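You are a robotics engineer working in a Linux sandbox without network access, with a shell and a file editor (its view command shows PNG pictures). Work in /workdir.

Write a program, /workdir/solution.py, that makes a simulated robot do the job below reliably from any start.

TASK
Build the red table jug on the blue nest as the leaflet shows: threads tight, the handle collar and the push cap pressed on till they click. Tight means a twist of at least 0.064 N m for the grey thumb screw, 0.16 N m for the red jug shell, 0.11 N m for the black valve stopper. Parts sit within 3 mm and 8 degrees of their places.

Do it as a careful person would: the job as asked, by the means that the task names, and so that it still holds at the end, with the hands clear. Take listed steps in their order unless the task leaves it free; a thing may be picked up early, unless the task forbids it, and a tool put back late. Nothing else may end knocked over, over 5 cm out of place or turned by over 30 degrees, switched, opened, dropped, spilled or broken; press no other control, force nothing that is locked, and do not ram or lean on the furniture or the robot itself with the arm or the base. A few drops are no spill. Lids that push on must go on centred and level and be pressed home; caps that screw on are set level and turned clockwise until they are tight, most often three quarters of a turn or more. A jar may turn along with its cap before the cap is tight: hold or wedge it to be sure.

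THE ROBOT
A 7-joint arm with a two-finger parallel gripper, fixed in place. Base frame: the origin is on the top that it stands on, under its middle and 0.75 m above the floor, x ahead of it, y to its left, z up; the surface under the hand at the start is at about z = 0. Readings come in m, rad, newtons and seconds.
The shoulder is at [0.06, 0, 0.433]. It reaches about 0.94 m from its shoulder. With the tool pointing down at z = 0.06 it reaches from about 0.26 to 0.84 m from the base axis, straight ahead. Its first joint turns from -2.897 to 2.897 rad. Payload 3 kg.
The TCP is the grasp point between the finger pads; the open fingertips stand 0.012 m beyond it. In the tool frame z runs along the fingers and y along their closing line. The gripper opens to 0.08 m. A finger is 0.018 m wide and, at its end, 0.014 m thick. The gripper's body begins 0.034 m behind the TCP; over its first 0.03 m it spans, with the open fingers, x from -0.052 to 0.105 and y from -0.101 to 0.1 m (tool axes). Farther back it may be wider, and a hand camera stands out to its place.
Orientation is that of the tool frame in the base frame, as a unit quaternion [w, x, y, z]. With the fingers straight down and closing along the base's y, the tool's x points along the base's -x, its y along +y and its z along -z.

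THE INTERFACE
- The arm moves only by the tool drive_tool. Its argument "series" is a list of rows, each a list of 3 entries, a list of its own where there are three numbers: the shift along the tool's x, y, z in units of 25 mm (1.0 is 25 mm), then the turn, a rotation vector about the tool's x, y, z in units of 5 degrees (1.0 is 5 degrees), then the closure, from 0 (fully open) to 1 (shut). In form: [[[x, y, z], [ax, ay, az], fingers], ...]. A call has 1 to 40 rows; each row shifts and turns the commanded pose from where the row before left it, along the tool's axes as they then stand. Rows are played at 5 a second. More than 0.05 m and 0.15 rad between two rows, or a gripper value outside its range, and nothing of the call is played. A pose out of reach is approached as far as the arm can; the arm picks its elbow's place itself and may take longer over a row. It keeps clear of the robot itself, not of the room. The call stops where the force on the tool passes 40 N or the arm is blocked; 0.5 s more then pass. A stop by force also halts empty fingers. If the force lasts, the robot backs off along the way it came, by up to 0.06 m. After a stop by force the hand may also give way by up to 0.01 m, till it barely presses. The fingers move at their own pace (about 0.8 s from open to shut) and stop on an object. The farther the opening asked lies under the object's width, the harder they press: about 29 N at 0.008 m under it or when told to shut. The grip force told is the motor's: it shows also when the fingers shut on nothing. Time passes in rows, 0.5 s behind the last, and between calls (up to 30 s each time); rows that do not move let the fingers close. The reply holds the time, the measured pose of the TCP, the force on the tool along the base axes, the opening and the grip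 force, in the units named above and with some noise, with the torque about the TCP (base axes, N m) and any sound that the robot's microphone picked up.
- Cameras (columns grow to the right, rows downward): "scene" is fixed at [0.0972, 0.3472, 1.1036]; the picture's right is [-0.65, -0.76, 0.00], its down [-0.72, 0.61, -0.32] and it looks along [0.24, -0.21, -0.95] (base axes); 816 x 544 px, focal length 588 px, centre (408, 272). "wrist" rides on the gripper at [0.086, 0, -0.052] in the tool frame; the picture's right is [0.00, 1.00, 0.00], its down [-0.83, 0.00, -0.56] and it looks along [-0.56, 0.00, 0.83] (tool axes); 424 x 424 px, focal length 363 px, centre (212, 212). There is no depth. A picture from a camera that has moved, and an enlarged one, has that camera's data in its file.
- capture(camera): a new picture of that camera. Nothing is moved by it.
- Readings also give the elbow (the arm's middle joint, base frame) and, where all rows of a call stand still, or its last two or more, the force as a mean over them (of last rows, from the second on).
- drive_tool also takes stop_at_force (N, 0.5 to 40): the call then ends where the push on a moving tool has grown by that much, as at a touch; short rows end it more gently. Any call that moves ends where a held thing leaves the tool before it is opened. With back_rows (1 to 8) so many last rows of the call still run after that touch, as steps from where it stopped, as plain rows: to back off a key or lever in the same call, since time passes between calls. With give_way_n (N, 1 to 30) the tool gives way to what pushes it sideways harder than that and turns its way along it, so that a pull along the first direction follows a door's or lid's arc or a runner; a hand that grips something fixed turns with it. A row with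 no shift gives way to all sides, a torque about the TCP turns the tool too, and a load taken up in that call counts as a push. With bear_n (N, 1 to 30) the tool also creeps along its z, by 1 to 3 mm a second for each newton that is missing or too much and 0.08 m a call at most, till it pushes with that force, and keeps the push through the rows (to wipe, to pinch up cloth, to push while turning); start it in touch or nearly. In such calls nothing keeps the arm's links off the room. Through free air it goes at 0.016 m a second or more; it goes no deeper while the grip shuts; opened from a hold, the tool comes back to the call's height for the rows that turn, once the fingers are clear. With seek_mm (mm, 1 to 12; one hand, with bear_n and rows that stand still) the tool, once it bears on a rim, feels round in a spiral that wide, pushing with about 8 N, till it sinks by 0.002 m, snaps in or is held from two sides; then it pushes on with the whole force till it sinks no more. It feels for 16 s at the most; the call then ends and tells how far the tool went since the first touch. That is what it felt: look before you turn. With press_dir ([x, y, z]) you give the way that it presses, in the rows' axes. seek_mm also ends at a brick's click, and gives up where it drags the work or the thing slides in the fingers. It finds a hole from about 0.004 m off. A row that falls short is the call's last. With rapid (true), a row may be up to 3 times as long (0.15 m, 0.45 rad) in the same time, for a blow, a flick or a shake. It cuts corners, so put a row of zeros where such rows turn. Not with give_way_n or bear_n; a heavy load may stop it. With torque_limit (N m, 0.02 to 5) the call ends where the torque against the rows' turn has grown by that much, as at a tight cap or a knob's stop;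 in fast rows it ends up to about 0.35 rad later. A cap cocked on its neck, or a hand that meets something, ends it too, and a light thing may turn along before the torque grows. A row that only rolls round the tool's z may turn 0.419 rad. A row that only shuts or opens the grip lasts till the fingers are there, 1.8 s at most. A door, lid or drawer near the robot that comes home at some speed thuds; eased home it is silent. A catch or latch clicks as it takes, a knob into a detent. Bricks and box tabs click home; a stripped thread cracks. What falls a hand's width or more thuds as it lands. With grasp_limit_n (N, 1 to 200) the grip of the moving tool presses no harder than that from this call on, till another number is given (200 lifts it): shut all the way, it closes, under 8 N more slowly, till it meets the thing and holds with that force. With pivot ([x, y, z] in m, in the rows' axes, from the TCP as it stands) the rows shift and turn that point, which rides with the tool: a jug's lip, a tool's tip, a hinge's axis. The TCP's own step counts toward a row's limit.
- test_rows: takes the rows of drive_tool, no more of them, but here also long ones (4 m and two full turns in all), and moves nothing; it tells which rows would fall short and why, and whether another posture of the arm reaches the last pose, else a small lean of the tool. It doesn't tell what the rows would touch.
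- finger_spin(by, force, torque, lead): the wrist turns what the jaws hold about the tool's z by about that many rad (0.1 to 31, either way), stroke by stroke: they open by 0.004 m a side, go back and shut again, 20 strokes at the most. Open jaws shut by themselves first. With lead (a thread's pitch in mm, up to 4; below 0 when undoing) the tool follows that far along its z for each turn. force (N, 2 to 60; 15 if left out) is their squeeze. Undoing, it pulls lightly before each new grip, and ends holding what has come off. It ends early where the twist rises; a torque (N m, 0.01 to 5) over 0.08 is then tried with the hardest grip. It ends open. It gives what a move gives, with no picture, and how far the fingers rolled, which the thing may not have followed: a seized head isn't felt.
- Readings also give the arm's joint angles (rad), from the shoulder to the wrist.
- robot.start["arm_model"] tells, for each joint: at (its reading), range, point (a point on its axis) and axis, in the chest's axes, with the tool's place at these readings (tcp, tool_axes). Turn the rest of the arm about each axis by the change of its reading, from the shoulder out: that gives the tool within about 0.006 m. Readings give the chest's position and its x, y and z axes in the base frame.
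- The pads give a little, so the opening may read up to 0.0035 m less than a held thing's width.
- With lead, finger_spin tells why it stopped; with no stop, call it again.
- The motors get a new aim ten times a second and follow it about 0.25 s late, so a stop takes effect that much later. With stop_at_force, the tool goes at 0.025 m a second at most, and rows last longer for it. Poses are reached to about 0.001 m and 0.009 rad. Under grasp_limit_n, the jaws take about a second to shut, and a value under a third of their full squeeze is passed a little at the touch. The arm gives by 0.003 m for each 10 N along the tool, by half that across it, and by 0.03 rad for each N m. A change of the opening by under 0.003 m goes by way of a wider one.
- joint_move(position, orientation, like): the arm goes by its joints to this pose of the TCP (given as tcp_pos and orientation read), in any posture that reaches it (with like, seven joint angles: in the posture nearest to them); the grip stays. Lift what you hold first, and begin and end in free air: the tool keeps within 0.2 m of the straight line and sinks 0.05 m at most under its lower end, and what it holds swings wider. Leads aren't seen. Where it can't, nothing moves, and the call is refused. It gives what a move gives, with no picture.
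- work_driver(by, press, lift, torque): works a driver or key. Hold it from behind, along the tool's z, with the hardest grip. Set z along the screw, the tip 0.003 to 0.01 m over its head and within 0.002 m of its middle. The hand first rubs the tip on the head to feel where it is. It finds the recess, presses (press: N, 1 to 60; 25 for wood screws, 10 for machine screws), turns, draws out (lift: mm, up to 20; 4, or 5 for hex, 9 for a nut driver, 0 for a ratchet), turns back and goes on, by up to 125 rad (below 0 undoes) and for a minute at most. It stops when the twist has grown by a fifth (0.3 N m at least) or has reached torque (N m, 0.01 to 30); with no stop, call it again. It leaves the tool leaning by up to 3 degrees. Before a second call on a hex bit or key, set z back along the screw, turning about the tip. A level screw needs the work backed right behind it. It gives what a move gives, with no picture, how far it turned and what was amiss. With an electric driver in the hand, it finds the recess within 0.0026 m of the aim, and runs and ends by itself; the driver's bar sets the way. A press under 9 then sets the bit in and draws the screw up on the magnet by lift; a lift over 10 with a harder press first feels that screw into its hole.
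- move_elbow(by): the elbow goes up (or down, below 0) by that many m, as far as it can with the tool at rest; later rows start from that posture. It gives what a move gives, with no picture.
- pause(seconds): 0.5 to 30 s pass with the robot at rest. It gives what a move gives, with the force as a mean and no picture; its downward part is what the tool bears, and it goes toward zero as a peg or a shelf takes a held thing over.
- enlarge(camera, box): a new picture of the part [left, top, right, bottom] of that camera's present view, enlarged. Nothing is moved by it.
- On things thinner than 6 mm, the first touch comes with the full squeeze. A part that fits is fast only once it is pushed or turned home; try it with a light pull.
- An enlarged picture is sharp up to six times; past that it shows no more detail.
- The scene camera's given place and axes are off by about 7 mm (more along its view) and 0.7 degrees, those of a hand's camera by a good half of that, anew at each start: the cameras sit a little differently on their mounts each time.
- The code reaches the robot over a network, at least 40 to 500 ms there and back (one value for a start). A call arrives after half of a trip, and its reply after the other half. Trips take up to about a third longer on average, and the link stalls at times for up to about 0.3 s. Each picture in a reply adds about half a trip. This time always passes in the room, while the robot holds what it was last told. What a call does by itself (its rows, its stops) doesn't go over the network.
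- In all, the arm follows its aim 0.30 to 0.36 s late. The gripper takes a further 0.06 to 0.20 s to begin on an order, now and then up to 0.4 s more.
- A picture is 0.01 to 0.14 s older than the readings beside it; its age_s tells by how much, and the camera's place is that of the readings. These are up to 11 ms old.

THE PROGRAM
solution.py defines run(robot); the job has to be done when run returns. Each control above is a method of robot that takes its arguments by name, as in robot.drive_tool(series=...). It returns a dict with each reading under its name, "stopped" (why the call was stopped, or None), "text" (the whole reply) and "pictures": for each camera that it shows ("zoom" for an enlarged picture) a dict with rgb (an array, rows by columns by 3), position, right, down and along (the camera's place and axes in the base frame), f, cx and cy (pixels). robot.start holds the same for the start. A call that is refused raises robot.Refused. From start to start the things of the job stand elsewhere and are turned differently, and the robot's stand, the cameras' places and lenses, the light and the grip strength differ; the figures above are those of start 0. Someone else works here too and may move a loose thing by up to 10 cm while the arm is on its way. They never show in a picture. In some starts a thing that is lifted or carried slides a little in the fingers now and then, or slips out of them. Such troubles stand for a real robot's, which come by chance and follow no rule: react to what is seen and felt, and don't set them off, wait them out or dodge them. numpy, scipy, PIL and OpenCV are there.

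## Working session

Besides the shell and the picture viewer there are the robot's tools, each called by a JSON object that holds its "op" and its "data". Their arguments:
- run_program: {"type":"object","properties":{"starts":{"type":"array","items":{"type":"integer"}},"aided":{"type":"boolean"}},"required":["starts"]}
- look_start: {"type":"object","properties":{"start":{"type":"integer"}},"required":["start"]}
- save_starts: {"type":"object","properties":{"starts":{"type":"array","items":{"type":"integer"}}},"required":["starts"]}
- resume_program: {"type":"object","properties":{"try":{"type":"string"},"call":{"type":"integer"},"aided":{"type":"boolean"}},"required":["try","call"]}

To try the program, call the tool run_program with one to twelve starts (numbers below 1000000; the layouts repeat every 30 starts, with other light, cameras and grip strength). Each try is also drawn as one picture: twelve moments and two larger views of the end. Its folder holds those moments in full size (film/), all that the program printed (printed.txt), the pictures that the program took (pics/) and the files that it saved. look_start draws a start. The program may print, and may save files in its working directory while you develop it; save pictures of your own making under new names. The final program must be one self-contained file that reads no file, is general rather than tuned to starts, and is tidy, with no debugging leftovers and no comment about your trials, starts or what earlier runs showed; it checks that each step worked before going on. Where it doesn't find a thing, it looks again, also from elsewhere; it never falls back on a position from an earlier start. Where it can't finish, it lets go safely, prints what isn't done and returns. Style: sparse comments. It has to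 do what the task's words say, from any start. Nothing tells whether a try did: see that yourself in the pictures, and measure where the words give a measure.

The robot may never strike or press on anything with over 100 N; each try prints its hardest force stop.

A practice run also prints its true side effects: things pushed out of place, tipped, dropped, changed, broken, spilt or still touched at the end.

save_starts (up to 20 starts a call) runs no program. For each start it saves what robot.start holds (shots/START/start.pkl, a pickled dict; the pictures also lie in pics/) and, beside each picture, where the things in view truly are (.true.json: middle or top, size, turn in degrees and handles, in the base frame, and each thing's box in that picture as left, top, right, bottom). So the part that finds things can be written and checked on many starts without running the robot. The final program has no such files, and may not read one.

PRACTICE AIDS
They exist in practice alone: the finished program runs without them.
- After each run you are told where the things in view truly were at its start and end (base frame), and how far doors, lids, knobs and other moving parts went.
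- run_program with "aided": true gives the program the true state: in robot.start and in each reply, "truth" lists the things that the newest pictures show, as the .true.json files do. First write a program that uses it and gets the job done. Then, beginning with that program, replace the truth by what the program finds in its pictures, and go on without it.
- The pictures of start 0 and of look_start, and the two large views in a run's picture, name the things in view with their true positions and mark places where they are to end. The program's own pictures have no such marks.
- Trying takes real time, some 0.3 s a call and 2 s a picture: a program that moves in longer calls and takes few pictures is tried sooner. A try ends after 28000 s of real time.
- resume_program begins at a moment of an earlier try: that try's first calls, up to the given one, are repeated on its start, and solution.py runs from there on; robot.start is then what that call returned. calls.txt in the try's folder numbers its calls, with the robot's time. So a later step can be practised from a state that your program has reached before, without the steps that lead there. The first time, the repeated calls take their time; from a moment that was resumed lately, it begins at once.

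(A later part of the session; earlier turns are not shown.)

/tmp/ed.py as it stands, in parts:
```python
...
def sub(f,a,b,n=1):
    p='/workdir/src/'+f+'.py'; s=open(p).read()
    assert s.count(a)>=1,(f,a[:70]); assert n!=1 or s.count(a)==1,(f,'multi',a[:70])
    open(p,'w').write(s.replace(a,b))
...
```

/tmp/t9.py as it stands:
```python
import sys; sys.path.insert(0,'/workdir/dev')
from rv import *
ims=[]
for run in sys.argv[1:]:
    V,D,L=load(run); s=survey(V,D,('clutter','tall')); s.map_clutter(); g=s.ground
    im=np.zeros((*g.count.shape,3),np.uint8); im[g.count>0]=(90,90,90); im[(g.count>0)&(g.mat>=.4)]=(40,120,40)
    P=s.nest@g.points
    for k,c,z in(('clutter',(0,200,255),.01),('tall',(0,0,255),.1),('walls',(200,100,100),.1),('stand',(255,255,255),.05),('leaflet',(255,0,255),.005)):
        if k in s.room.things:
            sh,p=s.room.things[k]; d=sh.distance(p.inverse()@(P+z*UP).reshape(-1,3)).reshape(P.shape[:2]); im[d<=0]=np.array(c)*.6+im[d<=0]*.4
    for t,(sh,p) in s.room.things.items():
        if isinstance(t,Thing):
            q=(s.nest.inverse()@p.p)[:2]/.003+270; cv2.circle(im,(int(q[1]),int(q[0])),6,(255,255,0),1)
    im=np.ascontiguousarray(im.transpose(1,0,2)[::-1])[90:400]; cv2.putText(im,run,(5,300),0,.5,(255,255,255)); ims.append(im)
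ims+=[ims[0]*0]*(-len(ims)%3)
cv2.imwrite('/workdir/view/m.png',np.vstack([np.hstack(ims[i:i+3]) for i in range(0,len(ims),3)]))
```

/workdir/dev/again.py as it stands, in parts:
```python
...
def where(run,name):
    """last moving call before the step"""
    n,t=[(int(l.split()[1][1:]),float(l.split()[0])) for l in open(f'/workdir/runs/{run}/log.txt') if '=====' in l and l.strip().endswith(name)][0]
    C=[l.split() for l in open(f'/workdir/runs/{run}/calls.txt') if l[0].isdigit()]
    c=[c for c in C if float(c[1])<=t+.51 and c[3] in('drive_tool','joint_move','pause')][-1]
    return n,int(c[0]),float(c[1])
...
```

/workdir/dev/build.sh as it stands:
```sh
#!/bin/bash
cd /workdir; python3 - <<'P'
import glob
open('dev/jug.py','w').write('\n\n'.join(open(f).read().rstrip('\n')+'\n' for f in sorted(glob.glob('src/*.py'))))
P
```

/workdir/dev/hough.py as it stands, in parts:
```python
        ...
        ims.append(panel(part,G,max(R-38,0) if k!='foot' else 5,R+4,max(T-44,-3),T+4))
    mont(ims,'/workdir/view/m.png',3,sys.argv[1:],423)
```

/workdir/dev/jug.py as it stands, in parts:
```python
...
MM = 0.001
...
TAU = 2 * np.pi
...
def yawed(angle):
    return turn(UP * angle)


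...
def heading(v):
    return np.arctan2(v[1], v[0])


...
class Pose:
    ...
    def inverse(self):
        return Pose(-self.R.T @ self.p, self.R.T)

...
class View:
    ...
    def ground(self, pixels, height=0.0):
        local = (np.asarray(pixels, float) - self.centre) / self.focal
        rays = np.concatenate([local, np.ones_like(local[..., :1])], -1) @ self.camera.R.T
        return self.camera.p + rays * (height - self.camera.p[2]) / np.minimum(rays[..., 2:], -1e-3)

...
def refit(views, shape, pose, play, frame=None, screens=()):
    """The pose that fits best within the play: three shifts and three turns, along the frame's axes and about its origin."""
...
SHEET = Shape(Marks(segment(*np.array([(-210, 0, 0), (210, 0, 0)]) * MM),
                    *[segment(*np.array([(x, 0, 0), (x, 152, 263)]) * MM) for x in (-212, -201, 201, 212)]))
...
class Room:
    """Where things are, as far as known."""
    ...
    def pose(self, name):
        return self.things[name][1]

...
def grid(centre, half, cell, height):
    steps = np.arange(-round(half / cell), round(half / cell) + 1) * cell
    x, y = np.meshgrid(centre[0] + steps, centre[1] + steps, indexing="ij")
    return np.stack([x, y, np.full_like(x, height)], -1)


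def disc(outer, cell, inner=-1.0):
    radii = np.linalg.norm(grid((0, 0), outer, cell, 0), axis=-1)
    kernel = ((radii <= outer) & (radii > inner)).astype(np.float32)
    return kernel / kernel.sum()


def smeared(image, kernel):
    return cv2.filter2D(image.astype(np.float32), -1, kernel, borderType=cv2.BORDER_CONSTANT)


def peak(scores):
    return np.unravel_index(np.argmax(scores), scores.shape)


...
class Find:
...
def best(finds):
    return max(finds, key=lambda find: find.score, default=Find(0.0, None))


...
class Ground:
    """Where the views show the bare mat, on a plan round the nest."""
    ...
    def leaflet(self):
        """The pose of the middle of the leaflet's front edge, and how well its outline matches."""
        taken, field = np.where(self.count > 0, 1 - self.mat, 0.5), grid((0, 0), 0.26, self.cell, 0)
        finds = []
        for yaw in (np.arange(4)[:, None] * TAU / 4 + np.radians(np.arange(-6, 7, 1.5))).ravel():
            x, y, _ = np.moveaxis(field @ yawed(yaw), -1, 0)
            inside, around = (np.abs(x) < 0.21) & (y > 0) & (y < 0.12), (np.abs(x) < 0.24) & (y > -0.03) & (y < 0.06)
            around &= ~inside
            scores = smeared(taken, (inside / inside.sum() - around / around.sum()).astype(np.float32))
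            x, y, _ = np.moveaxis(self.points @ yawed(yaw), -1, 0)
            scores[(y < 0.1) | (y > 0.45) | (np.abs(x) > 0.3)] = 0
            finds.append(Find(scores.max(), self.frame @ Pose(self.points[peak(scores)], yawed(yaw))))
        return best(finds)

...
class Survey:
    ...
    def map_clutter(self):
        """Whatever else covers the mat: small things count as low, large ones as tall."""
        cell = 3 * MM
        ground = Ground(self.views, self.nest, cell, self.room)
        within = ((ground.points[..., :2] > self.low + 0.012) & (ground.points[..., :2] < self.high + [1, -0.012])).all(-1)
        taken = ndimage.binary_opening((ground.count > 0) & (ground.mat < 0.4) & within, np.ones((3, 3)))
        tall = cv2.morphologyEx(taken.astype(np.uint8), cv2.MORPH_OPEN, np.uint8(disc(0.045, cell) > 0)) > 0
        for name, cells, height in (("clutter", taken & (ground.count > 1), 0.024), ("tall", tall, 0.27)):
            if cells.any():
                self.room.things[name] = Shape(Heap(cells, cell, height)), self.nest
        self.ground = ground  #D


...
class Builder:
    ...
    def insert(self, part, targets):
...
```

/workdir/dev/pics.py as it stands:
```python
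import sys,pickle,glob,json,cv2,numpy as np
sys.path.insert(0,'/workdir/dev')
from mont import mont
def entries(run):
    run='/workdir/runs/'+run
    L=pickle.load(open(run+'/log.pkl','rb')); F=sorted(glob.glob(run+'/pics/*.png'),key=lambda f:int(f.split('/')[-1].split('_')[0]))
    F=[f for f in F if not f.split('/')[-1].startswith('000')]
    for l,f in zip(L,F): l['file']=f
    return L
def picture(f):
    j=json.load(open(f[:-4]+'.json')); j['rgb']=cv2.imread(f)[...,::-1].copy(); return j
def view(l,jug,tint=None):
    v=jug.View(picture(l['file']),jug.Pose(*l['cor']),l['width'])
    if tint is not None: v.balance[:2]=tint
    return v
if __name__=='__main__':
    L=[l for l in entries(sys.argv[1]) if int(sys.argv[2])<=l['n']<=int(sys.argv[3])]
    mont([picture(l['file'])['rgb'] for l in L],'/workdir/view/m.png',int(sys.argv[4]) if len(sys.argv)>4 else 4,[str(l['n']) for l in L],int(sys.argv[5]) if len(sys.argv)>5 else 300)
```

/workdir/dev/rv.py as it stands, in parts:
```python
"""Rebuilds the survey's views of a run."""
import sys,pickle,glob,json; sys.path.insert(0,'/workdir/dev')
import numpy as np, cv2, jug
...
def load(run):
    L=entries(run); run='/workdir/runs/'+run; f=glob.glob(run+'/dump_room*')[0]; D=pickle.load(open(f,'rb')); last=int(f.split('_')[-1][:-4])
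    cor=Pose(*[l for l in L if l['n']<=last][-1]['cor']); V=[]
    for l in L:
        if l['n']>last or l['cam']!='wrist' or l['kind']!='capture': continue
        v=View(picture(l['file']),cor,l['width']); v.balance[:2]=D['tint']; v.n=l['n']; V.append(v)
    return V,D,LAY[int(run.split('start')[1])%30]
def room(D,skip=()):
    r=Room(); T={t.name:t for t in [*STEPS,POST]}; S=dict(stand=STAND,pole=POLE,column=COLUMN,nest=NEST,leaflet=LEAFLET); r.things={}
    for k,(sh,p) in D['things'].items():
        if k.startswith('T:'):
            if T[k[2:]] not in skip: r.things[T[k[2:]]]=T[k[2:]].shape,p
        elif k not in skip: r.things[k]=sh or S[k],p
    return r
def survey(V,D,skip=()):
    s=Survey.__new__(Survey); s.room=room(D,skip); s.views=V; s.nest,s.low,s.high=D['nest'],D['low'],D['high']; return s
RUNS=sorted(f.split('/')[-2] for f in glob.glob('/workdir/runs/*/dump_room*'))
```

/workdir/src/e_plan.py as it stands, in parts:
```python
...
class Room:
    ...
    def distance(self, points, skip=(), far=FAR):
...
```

```bash
cd /workdir; cat > /tmp/lf2.py <<'E'
import sys,pickle; sys.path.insert(0,'/workdir/dev')
from rv import *
G=pickle.load(open('/tmp/G.pkl','rb')); ims=[]
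for run in ['025_start72','025_start75','026_start81','026_start88','027_start120','031_start151','031_start159','031_start162','031_start172','031_start177','025_start62','025_start67','026_start79','026_start87','025_start73']:
    g,nest,lay=G[run]; im=np.zeros((*g.count.shape,3),np.uint8); im[...]=(120,0,0); t=(255*g.mat).clip(0,255).astype(np.uint8); im[g.count>0]=t[g.count>0][:,None]
    im=np.ascontiguousarray(im.transpose(1,0,2)[::-1]); cv2.putText(im,run[4:],(3,12),0,.45,(0,255,255)); ims.append(im)
cv2.imwrite('/workdir/view/m.png',np.vstack([np.hstack(ims[i:i+5]) for i in range(0,15,5)]))
E
python3 /tmp/lf2.py; grep -h " bench " runs/025_start72/log.txt runs/026_start88/log.txt runs/031_start151/log.txt runs/031_start162/log.txt runs/026_start81/log.txt
```

```text
29 #24 bench 44.46 0.83 [ 36. 348.   0.] [-549.  -427.5] [486. 351.]
82 #59 bench -135.54 0.94 [ 24. 246.   0.] [-576.  -355.5] [612. 441.]
99 #68 bench -135.13 0.95 [ 24. 246.   0.] [-576.  -355.5] [612. 441.]
34 #25 bench 45.02 0.83 [120. 348.   0.] [-576.  -436.5] [418.5 355.5]
97 #64 bench -134.98 0.96 [-18. 240.   0.] [-576.  -355.5] [715.5 441. ]
117 #73 bench -134.99 0.97 [-24. 240.   0.] [-576.  -355.5] [715.5 441. ]
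30 #25 bench -0.10 0.84 [ 72. 348.   0.] [-526.5 -414. ] [432. 351.]
85 #63 bench 179.90 0.94 [-30. 246.   0.] [-576.  -355.5] [612. 441.]
102 #72 bench 179.84 0.95 [-30. 246.   0.] [-576.  -355.5] [612. 441.]
28 #24 bench 44.93 0.83 [ 36. 348.   0.] [-535.5 -409.5] [427.5 351. ]
83 #61 bench -135.07 0.93 [ 24. 240.   0.] [-576.  -355.5] [612. 441.]
101 #70 bench -135.08 0.94 [ 24. 246.   0.] [-576.  -355.5] [612. 441.]
28 #24 bench 44.72 0.81 [120. 342.   0.] [-562.5 -432. ] [454.5 346.5]
84 #63 bench -135.28 0.93 [-18. 234.   0.] [-576. -351.] [810. 441.]
101 #72 bench -134.98 0.94 [-12. 240.   0.] [-576.  -355.5] [810.  445.5]
```

View /workdir/view/m.png

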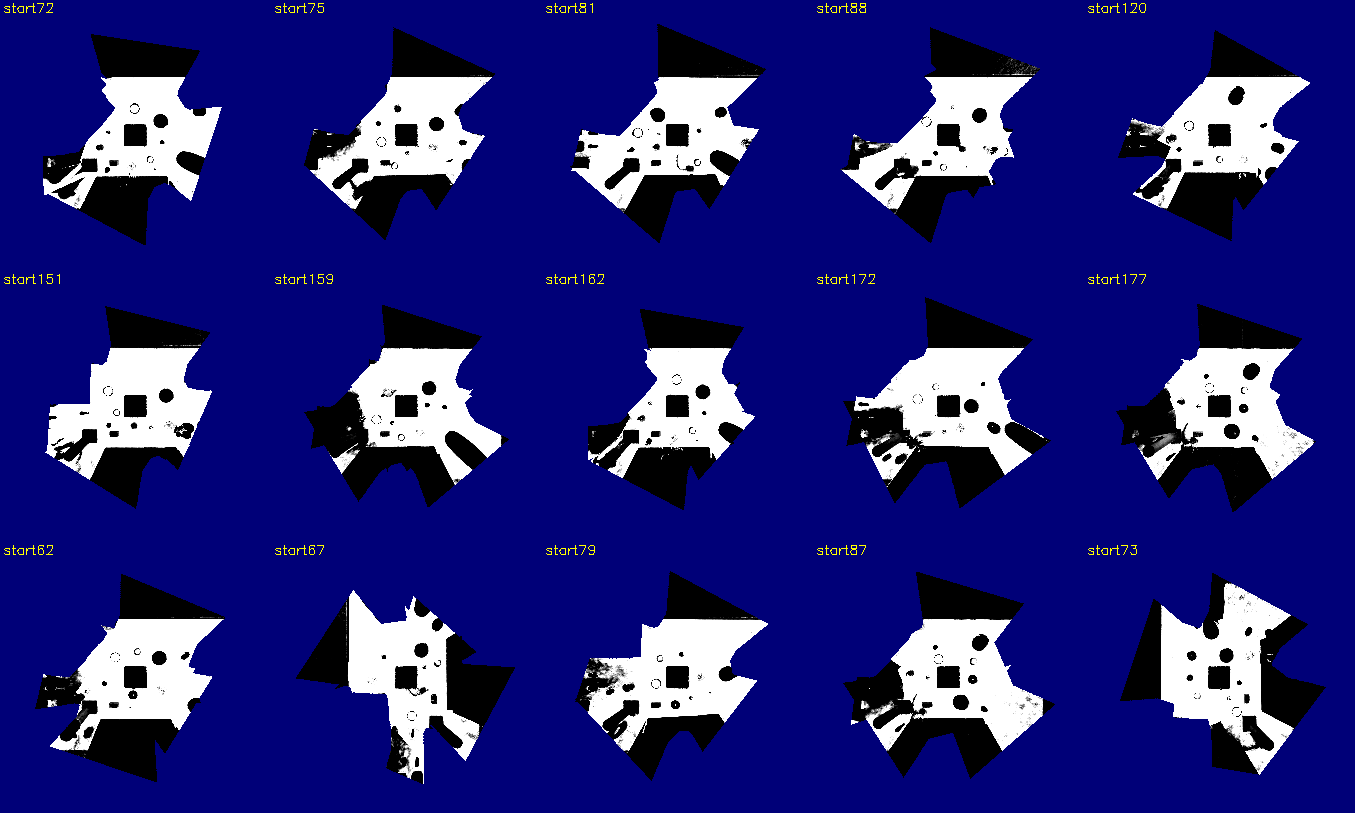

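```bash
cd /workdir; cat > /tmp/lf3.py <<'E'
import sys,pickle; sys.path.insert(0,'/workdir/dev')
from rv import *
G=pickle.load(open('/tmp/G.pkl','rb'))
def leaflet(self):
    taken, field = np.where(self.count > 0, 1 - self.mat, 0.5), grid((0, 0), 0.26, self.cell, 0)
    finds = []
    for yaw in (np.arange(4)[:, None] * TAU / 4 + np.radians(np.arange(-6, 7, 1.5))).ravel():
        x, y, _ = np.moveaxis(field @ yawed(yaw), -1, 0)
        inside, ahead = (np.abs(x) < 0.21) & (y > 0) & (y < 0.12), (np.abs(x) < 0.21) & (y > -0.03) & (y < 0)
        beside = (np.abs(x) > 0.21) & (np.abs(x) < 0.255) & (y > 0) & (y < 0.06)
        scores = smeared(taken, (inside / inside.sum() - (ahead / ahead.sum() + beside / beside.sum()) / 2).astype(np.float32))
        x, y, _ = np.moveaxis(self.points @ yawed(yaw), -1, 0)
        scores[(y < 0.1) | (y > 0.45) | (np.abs(x) > 0.3)] = 0
        finds.append(Find(scores.max(), self.frame @ Pose(self.points[peak(scores)], yawed(yaw))))
    return finds
for run,(g,nest,lay) in G.items():
    F=leaflet(g); Q=[best(F[9*k:9*k+9]) for k in range(4)]; f=best(Q)
    print(run,np.sort([q.score for q in Q])[::-1],f'{np.degrees(heading(f.pose.R[:,0])):.0f}',lay and lay['yaw'], f.pose.R.T@(f.pose.p-nest.p)/MM)
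E
python3 /tmp/lf3.py
```

```text
025_start62 [0.84 0.64 0.44 0.24] -135 None [ -6. 246.   0.]
025_start64 [0.78 0.64 0.39 0.37] -135 -137.0 [-84. 240.   0.]
025_start67 [0.81 0.64 0.36 0.26] -89 -90.0 [ -5.71 240.23   0.  ]
025_start68 [0.82 0.64 0.38 0.34] -89 -89.0 [ -5.87 234.23   0.  ]
025_start70 [0.77 0.64 0.36 0.2 ] -135 None [-54. 234.   0.]
025_start72 [0.76 0.62 0.31 0.28] -133 -135.0 [ 60.49 237.16   0.  ]
025_start73 [0.75 0.64 0.41 0.33] -86 None [ 30.79 238.32   0.  ]
025_start74 [0.83 0.64 0.4  0.23] -135 -134.0 [-24. 222.   0.]
025_start75 [0.71 0.64 0.31 0.25] -135 -134.0 [-36. 228.   0.]
025_start76 [0.82 0.64 0.35 0.26] -133 None [ -5.71 240.23   0.  ]
025_start77 [0.76 0.64 0.43 0.25] -136 -137.0 [-53.95 226.67   0.  ]
026_start78 [0.79 0.63 0.47 0.26] -132 None [-12.03 228.94   0.  ]
026_start79 [0.76 0.64 0.32 0.22] -176 -177.0 [ -6.04 229.18   0.  ]
026_start80 [0.82 0.65 0.59 0.3 ] -135 -135.0 [-18. 234.   0.]
026_start81 [0.75 0.64 0.31 0.21] -135 -135.0 [-18. 234.   0.]
026_start83 [0.82 0.63 0.43 0.3 ] -133 -136.0 [  0.13 234.08   0.  ]
026_start84 [0.77 0.63 0.4  0.3 ] -135 -135.0 [-48. 246.   0.]
026_start85 [0.81 0.64 0.39 0.27] -130 -133.0 [  6.4  234.22   0.  ]
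026_start86 [0.8  0.65 0.41 0.26] -175 -177.0 [ -6.04 229.18   0.  ]
026_start87 [0.72 0.62 0.57 0.32] -137 None [-48.27 238.82   0.  ]
026_start88 [0.71 0.63 0.26 0.24] -129 -135.0 [ 36.39 231.46   0.  ]
026_start89 [0.76 0.64 0.31 0.23] -134 None [ -6.34 216.24   0.  ]
027_start120 [0.78 0.64 0.45 0.31] -132 -135.0 [ 35.27 214.45   0.  ]
027_start125 [0.75 0.65 0.31 0.28] -135 -135.0 [ -6. 240.   0.]
027_start127 [0.81 0.63 0.35 0.29] -89 -90.0 [ -5.71 240.23   0.  ]
027_start128 [0.84 0.63 0.37 0.32] -89 -89.0 [ -5.87 234.23   0.  ]
027_start130 [0.78 0.63 0.51 0.38] -135 None [-60. 234.   0.]
027_start137 [0.76 0.64 0.33 0.26] -138 -137.0 [-65.86 224.86   0.  ]
027_start138 [0.79 0.64 0.48 0.25] -132 None [-12.03 228.94   0.  ]
027_start143 [0.82 0.64 0.35 0.3 ] -134 -136.0 [  0.13 234.08   0.  ]
027_start146 [0.76 0.62 0.26 0.25] -175 -177.0 [ -6.04 229.18   0.  ]
027_start148 [0.73 0.62 0.3  0.25] -135 -135.0 [ -6. 240.   0.]
027_start149 [0.83 0.64 0.48 0.32] -132 None [-12.98 210.97   0.  ]
031_start151 [0.74 0.65 0.3  0.27] -174 -180.0 [ 17.87 227.38   0.  ]
031_start152 [0.82 0.64 0.38 0.25] -135 None [ -6. 246.   0.]
031_start154 [0.79 0.64 0.37 0.3 ] -135 -137.0 [-78. 240.   0.]
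031_start156 [0.73 0.65 0.36 0.36] -90 -88.0 [-12. 234.   0.]
031_start159 [0.69 0.63 0.5  0.34] -137 -134.0 [ -0.13 234.08   0.  ]
031_start162 [0.81 0.63 0.35 0.3 ] -135 -135.0 [ 18. 240.   0.]
031_start163 [0.73 0.64 0.28 0.27] -84 None [ 60.89 234.92   0.  ]
031_start165 [0.75 0.64 0.26 0.24] -135 -134.0 [-36. 228.   0.]
031_start169 [0.74 0.64 0.48 0.24] 180 -177.0 [-48. 216.   0.]
031_start172 [0.73 0.64 0.48 0.43] -137 -137.0 [-72.26 238.19   0.  ]
031_start177 [0.7  0.64 0.54 0.38] -137 None [-48.27 238.82   0.  ]
```

```bash
cd /workdir; cat dev/ed.py; cat > /tmp/e1.py <<'E'
import sys; sys.path.insert(0,'/workdir/dev')
from ed import *
sub('h_survey','''            x, y, _ = np.moveaxis(field @ yawed(yaw), -1, 0)
            inside, around = (np.abs(x) < 0.21) & (y > 0) & (y < 0.12), (np.abs(x) < 0.24) & (y > -0.03) & (y < 0.06)
            around &= ~inside
            scores = smeared(taken, (inside / inside.sum() - around / around.sum()).astype(np.float32))
''','''            if self.frame.p @ self.frame.R @ yawed(yaw)[:, 1] < 0:
                continue
            x, y, _ = np.moveaxis(field @ yawed(yaw), -1, 0)
            inside, ahead = (np.abs(x) < 0.21) & (y > 0) & (y < 0.12), (np.abs(x) < 0.21) & (y > -0.03) & (y < 0)
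            beside = (np.abs(x) > 0.21) & (np.abs(x) < 0.25) & (y > 0) & (y < 0.06)
            scores = smeared(taken, np.float32(inside / inside.sum() - (ahead / ahead.sum() + beside / beside.sum()) / 2))
''')
sub('h_survey','''"""The pose of the middle of the leaflet's front edge, and how well its outline matches."""''','''"""The pose of the middle of the leaflet's front edge, beyond the nest, and how well its outline matches."""''')
E
head -5 dev/ed.py; cat src/f_eyes.py
```

```text
import sys
def sub(f,a,b,n=1):
    p='/workdir/src/'+f+'.py'; s=open(p).read()
    assert s.count(a)>=1,(f,a[:70]); assert n!=1 or s.count(a)==1,(f,'multi',a[:70])
    open(p,'w').write(s.replace(a,b))
def func(f,start,end,new):
    """replace from the line starting with `start` up to (not including) the line starting with `end` (or EOF)"""
    p='/workdir/src/'+f+'.py'; s=open(p).read(); i=s.index(start); j=len(s) if end is None else s.index(end,i+1)
    open(p,'w').write(s[:i]+new+s[j:])
import sys
def sub(f,a,b,n=1):
    p='/workdir/src/'+f+'.py'; s=open(p).read()
    assert s.count(a)>=1,(f,a[:70]); assert n!=1 or s.count(a)==1,(f,'multi',a[:70])
    open(p,'w').write(s.replace(a,b))
# ---------------------------------------------------------------- looking

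def grid(centre, half, cell, height):
    steps = np.arange(-round(half / cell), round(half / cell) + 1) * cell
    x, y = np.meshgrid(centre[0] + steps, centre[1] + steps, indexing="ij")
    return np.stack([x, y, np.full_like(x, height)], -1)


def disc(outer, cell, inner=-1.0):
    radii = np.linalg.norm(grid((0, 0), outer, cell, 0), axis=-1)
    kernel = ((radii <= outer) & (radii > inner)).astype(np.float32)
    return kernel / kernel.sum()


def smeared(image, kernel):
    return cv2.filter2D(image.astype(np.float32), -1, kernel, borderType=cv2.BORDER_CONSTANT)


def peak(scores):
    return np.unravel_index(np.argmax(scores), scores.shape)


class Eyes:
    def __init__(self, mover):
        self.mover, self.arm, self.robot = mover, mover.arm, mover.arm.robot
        self.lens = View(self.robot.start["pictures"]["wrist"])
        self.correction, self.tint = Pose(), None

    def scene(self):
        return View(self.robot.capture(camera="scene")["pictures"]["scene"])

    def shoot(self, point=None, size=None):
        """A picture from the hand, enlarged to a field of this size round the point."""
        camera, limit = self.arm.pose @ MOUNT @ self.correction, self.lens.size.min()
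        half = np.inf if size is None else self.lens.focal * size / 2 / np.linalg.norm(point - camera.p)
        if half < 0.45 * limit:
            middle = np.clip(self.lens.project(point, camera), half, limit - half)
            picture = self.robot.enlarge(camera="wrist", box=np.r_[middle - half, middle + half].tolist())["pictures"]["zoom"]
        else:
            picture = self.robot.capture(camera="wrist")["pictures"]["wrist"]
        view = View(picture, self.correction, self.arm.width)
        view.hand = self.arm.pose.shifted(self.arm.bias)
        if self.tint is not None:
            view.balance[:2] = self.tint
        return view

    def orbit(self, point, distance, sides, size=None, skip=()):
        """Pictures of the point from these sides, counted from the way that the arm reaches out."""
        views = []
        for i, side in enumerate(sides[::1 if self.arm.joints[6] > -0.8 else -1]):
            if self.aim(point, distance, heading(point) + side, 0.35 * (i % 2), 0.8, skip):
                views.append(self.shoot(point, size))
        return views

    def aim(self, point, distance, yaw=None, lean=0.0, stray=np.pi, skip=()):
        """Moves the camera to see the point, from as near the given side and slant as is free."""
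        mover, present = self.mover, heading(-self.arm.pose.R[:, 0])
        wishes = [(abs(swing) * (0.3 if yaw is None else 1) + 2 * abs(slant - lean) + 5 * extra, swing, slant, extra)
                  for swing in np.arange(-7, 9) * TAU / 16 if abs(swing) <= stray
                  for slant in lean + np.array([0, -0.2, 0.2, -0.4, 0.4, -0.6]) if -0.45 < slant < 0.65
                  for extra in (0, 0.06, 0.14)]
        outline, tries = mover.outline(), 0
        for _, swing, slant, extra in sorted(wishes):
            axes = pointing((present if yaw is None else yaw) + swing, slant)
            pose = Pose(point - axes @ (MOUNT @ [0, 0, distance + extra]), axes)
            sight = np.linspace(pose @ MOUNT.p, point + 0.03 * unit(pose @ MOUNT.p - point), 40)
            free = mover.room.clearance(pose @ outline) > 20 * MM and mover.room.distance(sight, skip).min() > 0
            joints = mover.posture(pose) if free and tries < 8 else None
            if joints is not None:
                tries += 1
                with contextlib.suppress(NoWay):
                    mover.travel(pose, joints, thorough=tries in (3, 8))
                    return True
        return False


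# ---------------------------------------------------------------- the nest and the camera's mount

def spot_nest(views):
    """The likeliest place of the nest, and how much of it looks blue."""
    cell = 5 * MM
    points = grid((0.3, 0), 0.7, cell, 12 * MM)
    points[np.linalg.norm(points, axis=-1) > 0.8] = 0
    blue = np.max([view.plan("blue", points)[0] for view in views], 0)
    scores = smeared(blue, disc(0.065, cell)) - smeared(blue, disc(0.14, cell, 0.1))
    return points[peak(scores)] * [1, 1, 0], scores.max()


def match_nest(views, near):
    """The nest's pose in each view, at the heading that suits them all, and how well it matches."""
    points, field = grid(near, 0.135, 1.5 * MM, 14 * MM), grid((0, 0), 0.09, 1.5 * MM, 16.3 * MM)
    plans = [view.plan("blue", points)[0].astype(np.float32) for view in views]
    found = []
    for yaw in np.radians(np.arange(0, 90, 2)):
        local = field @ yawed(yaw)
        square = np.abs(local[..., :2]).max(-1)
        others = (np.linalg.norm(local[..., None, :] - BOLTS, axis=-1).min(-1) < 4.5 * MM, square < 10 * MM,
                  np.abs(square - 0.074) < 7 * MM)
        plate = (square < 63 * MM) & ~others[0] & ~others[1]
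        pattern = plate / plate.sum() - sum(weight * area / area.sum() for weight, area in zip((0.25, 0.25, 0.5), others))
        tables = [cv2.matchTemplate(plan, pattern.astype(np.float32), cv2.TM_CCORR) for plan in plans]
        found.append([(Pose(points[60:, 60:][peak(table)] * [1, 1, 0], yawed(yaw)), table.max()) for table in tables])
    return max(found, key=lambda matches: sum(score for _, score in matches))


def calibrate(views, nest, correction, matches=()):
    """Finds the nest's pose and the camera's true seat on the hand together."""
    def place(values, view):
        return (Pose(nest.p + values[:3], nest.R @ yawed(values[3])),
                view.given @ correction @ Pose(values[4:7], turn(values[7:])))

    def misses(values):
        rows = [values / prior]
        for view, match in matches:
            pose, camera = place(values, view)
            match = match @ Pose(R=yawed(np.pi / 2 * np.round(heading(match.R.T @ nest.R[:, 0]) / (np.pi / 2))))
            rows.append((view.project(pose @ BOLTS, camera) - view.project(match @ BOLTS)).ravel())
        return np.concatenate(rows)

    prior = np.array([0.01, 0.01, 0.1 * MM, 0.03] + [0.005] * 3 + [0.01] * 3)
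    rough = optimize.least_squares(misses, np.zeros(10), loss="soft_l1", x_scale=prior).x
    values, score = fit(views, NEST, lambda v, view: place(rough + v, view), prior, 3 * MM, rounds=3)
    pose, camera = place(rough + values, views[0])
    return Pose(pose.p * [1, 1, 0], pose.R), views[0].given.inverse() @ camera, score


def reading_bias(views):
    """How far the arm's readings lie beside the places that its camera is told."""
    gaps = np.concatenate([view.hand.p - view.given @ MOUNT.inverse().p for view in views])
    terms = np.vstack([np.c_[np.eye(3)[:, :2], view.hand.R] for view in views])
    return np.r_[optimize.least_squares(lambda x: (terms @ x - gaps / MM), np.zeros(5), loss="soft_l1", f_scale=0.2).x[:2] * MM, 0]
```

```bash
cd /workdir; python3 /tmp/e1.py; bash dev/build.sh; python3 /tmp/lf.py 2>&1 | awk '{print $1,$3,$(NF-7),$(NF-6),$(NF-5),$(NF-4)}' | head -0; python3 /tmp/lf.py 2>&1 | cut -c1-64 | awk '{printf "%s %s | ", $1,$3; if (NR%4==0) print ""}'; cat > /tmp/lf4.py <<'E'
import sys; sys.path.insert(0,'/workdir/dev')
from rv import *
for run in RUNS[::2]:
    V,D,L=load(run); s=survey(V,D,('clutter','tall')); old=s.room.pose('leaflet'); r=Room()
    f=Ground(V,s.nest,6*MM,r).leaflet(); p=refit(V,SHEET,f.pose,[10*MM,8*MM,0,0,0,.03])
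    print(run,f'{f.score:.2f}',(old.inverse()@f.pose).p/MM,(old.inverse()@p[0]).p/MM,f'{np.degrees(heading((old.inverse()@p[0]).R[:,0])):.1f} {p[1]:.2f}')
E
python3 /tmp/lf4.py; python3 /tmp/t9.py 031_start151 031_start152 031_start154 031_start156 031_start162 031_start163 031_start165 031_start169 031_start172 027_start127 027_start146 027_start149
```

```text
025_start62 0.82 | 025_start64 0.78 | 025_start67 0.79 | 025_start68 0.80 | 
025_start70 0.78 | 025_start72 0.74 | 025_start73 0.74 | 025_start74 0.82 | 
025_start75 0.70 | 025_start76 0.79 | 025_start77 0.75 | 026_start78 0.78 | 
026_start79 0.74 | 026_start80 0.80 | 026_start81 0.72 | 026_start83 0.80 | 
026_start84 0.75 | 026_start85 0.80 | 026_start86 0.78 | 026_start87 0.72 | 
026_start88 0.69 | 026_start89 0.74 | 027_start120 0.77 | 027_start125 0.76 | 
027_start127 0.78 | 027_start128 0.82 | 027_start130 0.77 | 027_start137 0.75 | 
027_start138 0.78 | 027_start143 0.80 | 027_start146 0.74 | 027_start148 0.71 | 
027_start149 0.81 | 031_start151 0.73 | 031_start152 0.79 | 031_start154 0.79 | 
031_start156 0.72 | 031_start159 0.69 | 031_start162 0.79 | 031_start163 0.73 | 
031_start165 0.74 | 031_start169 0.72 | 031_start172 0.74 | 031_start177 0.71 | 
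024_start0 0.99 [0. 0. 0.] [ 1.2  -1.94  0.  ] -1.5 0.54
024_start11 0.98 [-6.    0.16  0.  ] [ 0.25 -0.24  0.  ] -0.6 0.59
024_start3 0.99 [0. 0. 0.] [-0.48 -1.64  0.  ] -1.3 0.52
024_start6 0.99 [0. 0. 0.] [-0.9 -3.5  0. ] -1.1 0.55
025_start62 1.00 [-6.    0.16  0.  ] [-4.67 -3.41  0.  ] -1.5 0.50
025_start67 1.00 [0. 0. 0.] [ 3.85 -0.8   0.  ] -0.1 0.55
025_start70 0.98 [6.   0.16 0.  ] [2.26 2.27 0.  ] -1.0 0.48
025_start73 0.93 [0. 0. 0.] [-0.29 -0.09  0.  ] -0.2 0.50
025_start75 0.95 [0. 0. 0.] [3.61 1.07 0.  ] -0.2 0.56
025_start77 0.93 [0. 0. 0.] [ 3.89 -0.58  0.  ] 0.8 0.51
026_start79 0.97 [0. 0. 0.] [-2.09 -3.23  0.  ] -0.9 0.50
026_start81 0.99 [-6.    0.16  0.  ] [-4.9  -4.64  0.  ] -1.2 0.52
026_start84 0.97 [6. 6. 0.] [7.53 1.62 0.  ] -0.1 0.51
026_start86 0.97 [0. 0. 0.] [ 0.54 -1.78  0.  ] 0.2 0.56
026_start88 0.99 [6. 6. 0.] [4.18 0.08 0.  ] -0.1 0.58
027_start120 0.99 [-1.66  2.52 -0.  ] [-0.17  0.58  0.  ] -0.2 0.49
027_start127 1.00 [-4.22  0.59 -0.  ] [-0.08  0.17  0.  ] -0.0 0.54
027_start130 0.97 [ 4.17 -2.38 -0.  ] [-0.17  0.11  0.  ] 0.6 0.53
027_start138 0.98 [-2.86  4.27 -0.  ] [-1.49 -0.26  0.  ] -0.4 0.50
027_start146 0.97 [-0.28  2.9  -0.  ] [ 0.09  0.46 -0.  ] 0.1 0.50
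027_start149 0.94 [-4.36 -2.83 -0.  ] [-0.16  0.14  0.  ] -0.0 0.54
031_start152 1.00 [-2.87  3.79 -0.  ] [-0.82  0.03  0.  ] -0.1 0.46
031_start156 0.95 [-5.05 -1.98 -0.  ] [-0.06  0.01  0.  ] -0.0 0.57
031_start163 0.96 [-5.67  6.15 -0.  ] [-0.06  0.15  0.  ] -0.0 0.49
031_start169 0.97 [ 2.5   2.74 -0.  ] [-0.01  0.58 -0.  ] 0.0 0.53
```

View /workdir/view/m.png

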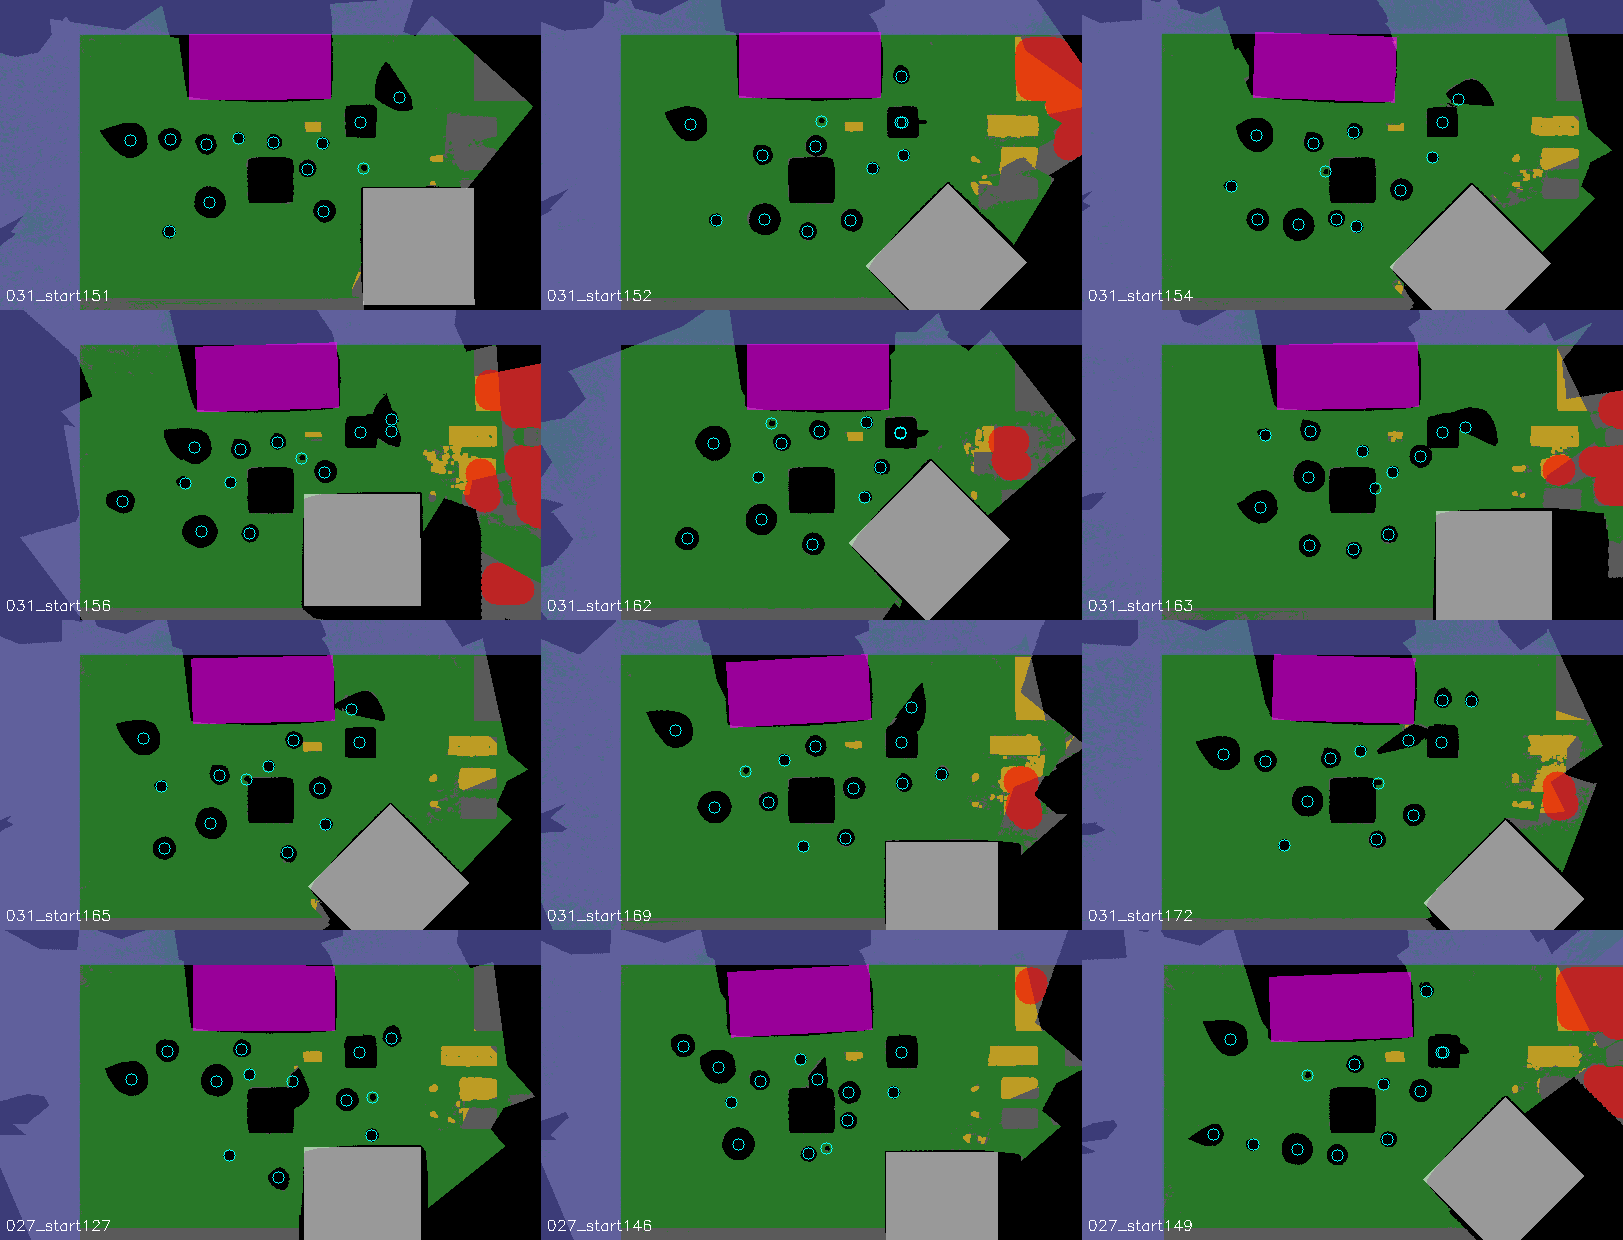

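```bash
cd /workdir; cat > /tmp/e2.py <<'E'
import sys; sys.path.insert(0,'/workdir/dev')
from ed import *
sub('h_survey','''        """Whatever else covers the mat: small things count as low, large ones as tall."""''','''        """Whatever else covers the mat: small things count as low, large ones and unseen ground as tall."""''')
sub('h_survey','''        tall = cv2.morphologyEx(taken.astype(np.uint8), cv2.MORPH_OPEN, np.uint8(disc(0.045, cell) > 0)) > 0
''','''        unseen = (ground.count == 0) & within
        unseen[unseen] = self.room.distance(self.nest @ ground.points[unseen], ("walls",), 0.1) > 0.06
        tall = cv2.morphologyEx(np.uint8(taken | unseen), cv2.MORPH_OPEN, np.uint8(disc(0.045, cell) > 0)) > 0
''')
E
python3 /tmp/e2.py; bash dev/build.sh; cat src/e_plan.py; time python3 /tmp/t9.py 031_start151 031_start152 031_start154 031_start156 031_start162 031_start163 031_start165 031_start169 031_start172 027_start127 027_start146 027_start149
```

```text
# ---------------------------------------------------------------- room and paths

def crust(low, high, spacing=15):
    """Points on the faces of a box."""
    axes = [np.linspace(a, b, int(np.ceil((b - a) / spacing)) + 1) for a, b in zip(low, high)]
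    points = np.stack(np.meshgrid(*axes), -1).reshape(-1, 3)
    return points[((points == low) | (points == high)).any(1)] * MM


PALM = np.vstack([crust((-22, -103, -50), (22, 103, -37), 11), crust((-22, -103, -115), (22, 103, -60), 22),
                  crust((-53, -17, -88), (-29, 17, -48)),
                  crust((76, -14, -88), (111, 14, -52)), crust((28, -10, -108), (90, 10, -88)),
                  crust((-45, -45, -160), (45, 45, -115), 30), crust((-20, -92, -160), (20, -45, -120), 25)])
FINGER = np.vstack([crust((-9, 0, -9), (9, 14.5, 12), 7), crust((-10, 2, -22), (10, 20, -14), 10),
                    crust((-10, 2, -37), (10, 26, -30), 12)])
FAR = 40 * MM
LIFTS = ((0, 0), (-0.025, 0), (0, 0.25), (0.04, 0), (-0.05, 0), (0, 0.5), (0.04, 0.3), (-0.1, 0), (0.08, 0.1), (0.05, 0.6),
         (-0.16, 0), (0.12, 0.4))


def fingers(width):
    one = FINGER + [0, width / 2, 0]
    return np.vstack([one, one * [1, -1, 1]])


def hand(width):
    return np.vstack([fingers(width), PALM])


def spread(poses, points):
    """The points as each of the poses places them."""
    return np.array([pose @ points for pose in poses])


class Room:
    """Where things are, as far as known."""

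    def __init__(self):
        self.things = {"stand": (STAND, Pose()), "pole": (POLE, Pose()), "column": (COLUMN, Pose())}
        self.floor = 0.0

    def pose(self, name):
        return self.things[name][1]

    def near(self, point, *skip):
        """The things that may hide something at this point."""
        return [(shape, pose) for thing, (shape, pose) in self.things.items()
                if isinstance(thing, Thing) and thing not in skip and np.linalg.norm(pose @ shape.middle - point) < shape.span + 0.1]

    def in_jug(self, part):
        return part in self.things and np.linalg.norm((self.pose(part).p - self.pose("nest").p)[:2]) < 12 * MM

    def put(self, thing, pose):
        if thing is RING and pose.tilt > TAU / 4:
            pose = pose @ Pose(UP * thing.top, turn([np.pi, 0, 0]))
        if pose.tilt < 0.06 and abs(pose.p[2]) < 2.5 * MM:
            pose = Pose(pose @ (UP * thing.mark) * [1, 1, 0], yawed(heading(pose.R[:, 0])))
        self.things[thing] = thing.shape, pose

    def distance(self, points, skip=(), far=FAR):
        flat = np.ascontiguousarray(points.reshape(-1, 3).T)
        nearest, low, high = np.full(flat.shape[1], far), flat.min(1), flat.max(1)
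        for name, (shape, pose) in self.things.items():
            middle, half = pose @ shape.middle, np.abs(pose.R) @ (shape.high - shape.middle) + far
            if name not in skip and (middle + half > low).all() and (middle - half < high).all():
                local = pose.R.T @ (flat - middle[:, None])
                close = (np.abs(local) < (shape.high - shape.middle + far)[:, None]).all(0)
                if close.any():
                    nearest[close] = np.minimum(nearest[close], shape.distance(local.T[close] + shape.middle))
        return nearest.reshape(points.shape[:-1])

    def clearance(self, points, skip=()):
        return np.minimum(self.distance(points, skip), points[..., 2] - self.floor).min(-1)


class Mover:
    """Moves the hand, with what it holds, through the room."""

    def __init__(self, arm, room):
        self.arm, self.room, self.kinematics = arm, room, arm.kinematics
        self.load = np.zeros((0, 3))

    def outline(self):
        return np.vstack([hand(self.arm.width), self.load])

    def forearm_clearance(self, joints):
        _, points, axes = self.kinematics.forward(joints)
        elbow, wrist, _, flange = points[3:]
        bulge = wrist + 0.08 * axes[5]
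        points = np.vstack([np.linspace(elbow, wrist, 7), np.linspace(wrist - 0.24 * axes[4], bulge, 6),
                            np.linspace(bulge, wrist, 3), np.linspace(wrist, flange - 0.107 * axes[6], 3)])
        return min(self.room.distance(points, ("column",), 0.12).min(), points[:, 2].min()) - 0.07

    def posture(self, goal):
        joints = self.kinematics.solve(goal, self.arm.joints, 0.02)
        return joints if joints is not None and self.forearm_clearance(joints) > 0 else None

    def onward(self, goal, joints, most=1.3):
        """Joint angles for the goal in the same kind of posture as those given, or None."""
        found = self.kinematics.solve(goal, joints, 3)
        return found if found is not None and np.abs(found - joints).max() < most else None

    def above(self, pose, joints, height, room=0.0):
        """The way up to a height, shifted or leant as far as the arm and the room asked for need, and the joint angles there; or None."""
        if height <= pose.p[2]:
            return [pose], joints
        outward, outline = spoke(heading(pose.p - self.kinematics.shoulder)), self.outline()
        least = min(self.room.clearance(pose @ outline) - 1.5 * MM, 5 * MM)
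        for shift, lean in LIFTS:
            lifted = Pose(pose.p + UP * (height - pose.p[2]) + shift * outward, turn(lean * np.cross(UP, outward)) @ pose.R)
            way = line(pose, lifted)
            if all(self.kinematics.roomy(step, 0.05) for step in way[1:]):
                clearance = self.room.clearance(spread(way, outline))
                found = self.onward(lifted, joints) if clearance.min() > least and clearance[-1] > room else None
                if found is not None:
                    return [pose, lifted], found
        return None

    def wriggle(self, pose, joints, height, room=0.0):
        """The same for a winding way round whatever hangs over the hand."""
        outline = self.outline()
        least = min(self.room.clearance(pose @ outline) - 1.5 * MM, 4 * MM)
        waiting, seen, order = [(0.0, 0, [pose], joints)], set(), itertools.count(1)
        while waiting and len(seen) < 500:
            _, _, way, joints = heapq.heappop(waiting)
            here = way[-1]
            cell = tuple(np.rint(np.r_[here.p / 0.015, turn_of(pose.R.T @ here.R) / 0.12]))
            if cell in seen:
                continue
            seen.add(cell)
            clearance = self.room.clearance(spread(line(way[max(len(way) - 2, 0)], here), outline))
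            joints = self.onward(here, joints, 0.45) if len(way) > 1 and clearance.min() > least else joints
            if clearance.min() <= least or joints is None or (len(way) > 1 and self.forearm_clearance(joints) < 0):
                continue
            if here.p[2] >= height and clearance[-1] > room:
                return way, joints
            steps = [here.backed(0.025), here.raised(0.03)] + [here.shifted(0.02 * spoke(angle)) for angle in np.arange(6) * TAU / 6]
            steps += [Pose(here.p, turn(0.17 * axis) @ here.R) for axis in np.r_[np.eye(3), -np.eye(3)]]
            for step in steps:
                cost = 0.004 * len(way) - min(step.p[2], height) - 0.06 * step.tilt - 0.8 * min(clearance[-1], 0.02)
                heapq.heappush(waiting, (cost, next(order), way + [step], joints))
        return None

    def sweep(self, start, goal):
        """Poses and joint angles on the way by the joints."""
        joints = np.linspace(start, goal, int((np.abs(goal - start) * [1, 1, 1, 1, 0.5, 0.5, 0.3]).max() / 0.03) + 2)
        return [self.kinematics.forward(q)[0] for q in joints], joints

    def route(self, goal, joints, margin, thorough):
        """The ways up to both ends of the swing that leads to the goal: low with a load, else over the heads of the parts."""
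        start, outline = self.arm.pose, self.outline()
        cruise = 0.19 if not len(self.load) and np.linalg.norm((goal.p - start.p)[:2]) > 0.1 else 0
        heights = np.r_[0, np.arange(min(start.p[2], goal.p[2]) + 0.025, 0.62, 0.03)]
        heights = sorted(heights, key=lambda height: max(height, min(start.p[2], goal.p[2])) < cruise)
        options = [(self.above, height, room) for room in (0.0, margin) for height in heights]
        options += [(self.wriggle, height, margin) for height in (0.2, 0.3, 0.4, 0.5) if thorough]
        best = -0.6 * margin, None
        for lift, height, room in options:
            if best[0] >= 0 or (best[1] and lift == self.wriggle):
                break
            first = lift(start, self.arm.joints, height, room)
            last = first and lift(goal, joints, height, room)
            if last is None:
                continue
            poses, angles = self.sweep(first[1], last[1])
            slack = self.room.clearance(spread(poses, outline)).min() - margin
            if slack > best[0]:
                slack = min(slack, *(self.forearm_clearance(q) + 2 * MM for q in angles[::3]))
            if slack > min(best[0] + MM, 0):
                best = slack, (first, last)
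        if best[1] is None:
            log('DUMP', 'route', goal, joints)  #D
            raise NoWay("no free way")
        if max(len(best[1][0][0]), len(best[1][1][0])) > 2: log('wriggle', len(best[1][0][0]), len(best[1][1][0]), best[0] / MM)  #D
        return best[1]

    def swing(self, goal, joints):
        """Goes by the joints, in pieces that each stay near their chord."""
        poses, angles = self.sweep(self.arm.joints, joints)
        points, first, most = np.array([pose.p for pose in poses]), 0, len(poses)
        poses[-1] = goal
        while first < len(poses) - 1:
            last = min(first + most, len(poses) - 1)
            while last > first + 1:
                piece = points[first:last + 1]
                stray = np.linalg.norm(piece - np.linspace(piece[0], piece[-1], len(piece)), axis=1).max()
                if stray < 0.14 and piece[:, 2].min() > min(piece[0, 2], piece[-1, 2]) - 0.03:
                    break
                last = (first + 2 * last) // 3
            try:
                self.arm.jump(poses[last], angles[last])
            except self.arm.robot.Refused as refusal:
                most = (last - first + 1) // 2
                if most < 4:
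                    raise NoWay(str(refusal)) from None
                continue
            self.check()
            first = last

    def check(self):
        if self.arm.reply["stopped"]:
            raise Trouble("stopped on the way: " + self.arm.reply["stopped"])

    def slide(self, *goals, step=0.04):
        if max(self.arm.pose.gap(goals[-1])) > MM:
            self.arm.glide(*goals, step=step)
            self.check()

    def rise(self, height):
        pose, joints = self.arm.pose, self.arm.joints
        lifted = self.above(pose, joints, height) or self.wriggle(pose, joints, height)
        self.slide(*lifted[0] if lifted else [pose.raised(height - pose.p[2])])

    def travel(self, goal, joints=None, thorough=True):
        joints = self.posture(goal) if joints is None else joints
        if joints is None:
            raise NoWay("out of reach")
        (up, _), (down, joints) = self.route(goal, joints, 16 * MM, thorough)
        self.slide(*up[1:] or up)
        self.swing(down[-1], joints)
        self.slide(*down[::-1])
        if self.arm.pose.gap(goal)[0] > 8 * MM:
            raise NoWay("the arm fell short")


def line(start, goal):
    length, angle = start.gap(goal)
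    return [start.toward(goal, share) for share in np.linspace(0, 1, int((length + 0.1 * angle) / 0.012) + 2)]
real	0m34.608s
user	0m39.884s
sys	0m1.784s
```

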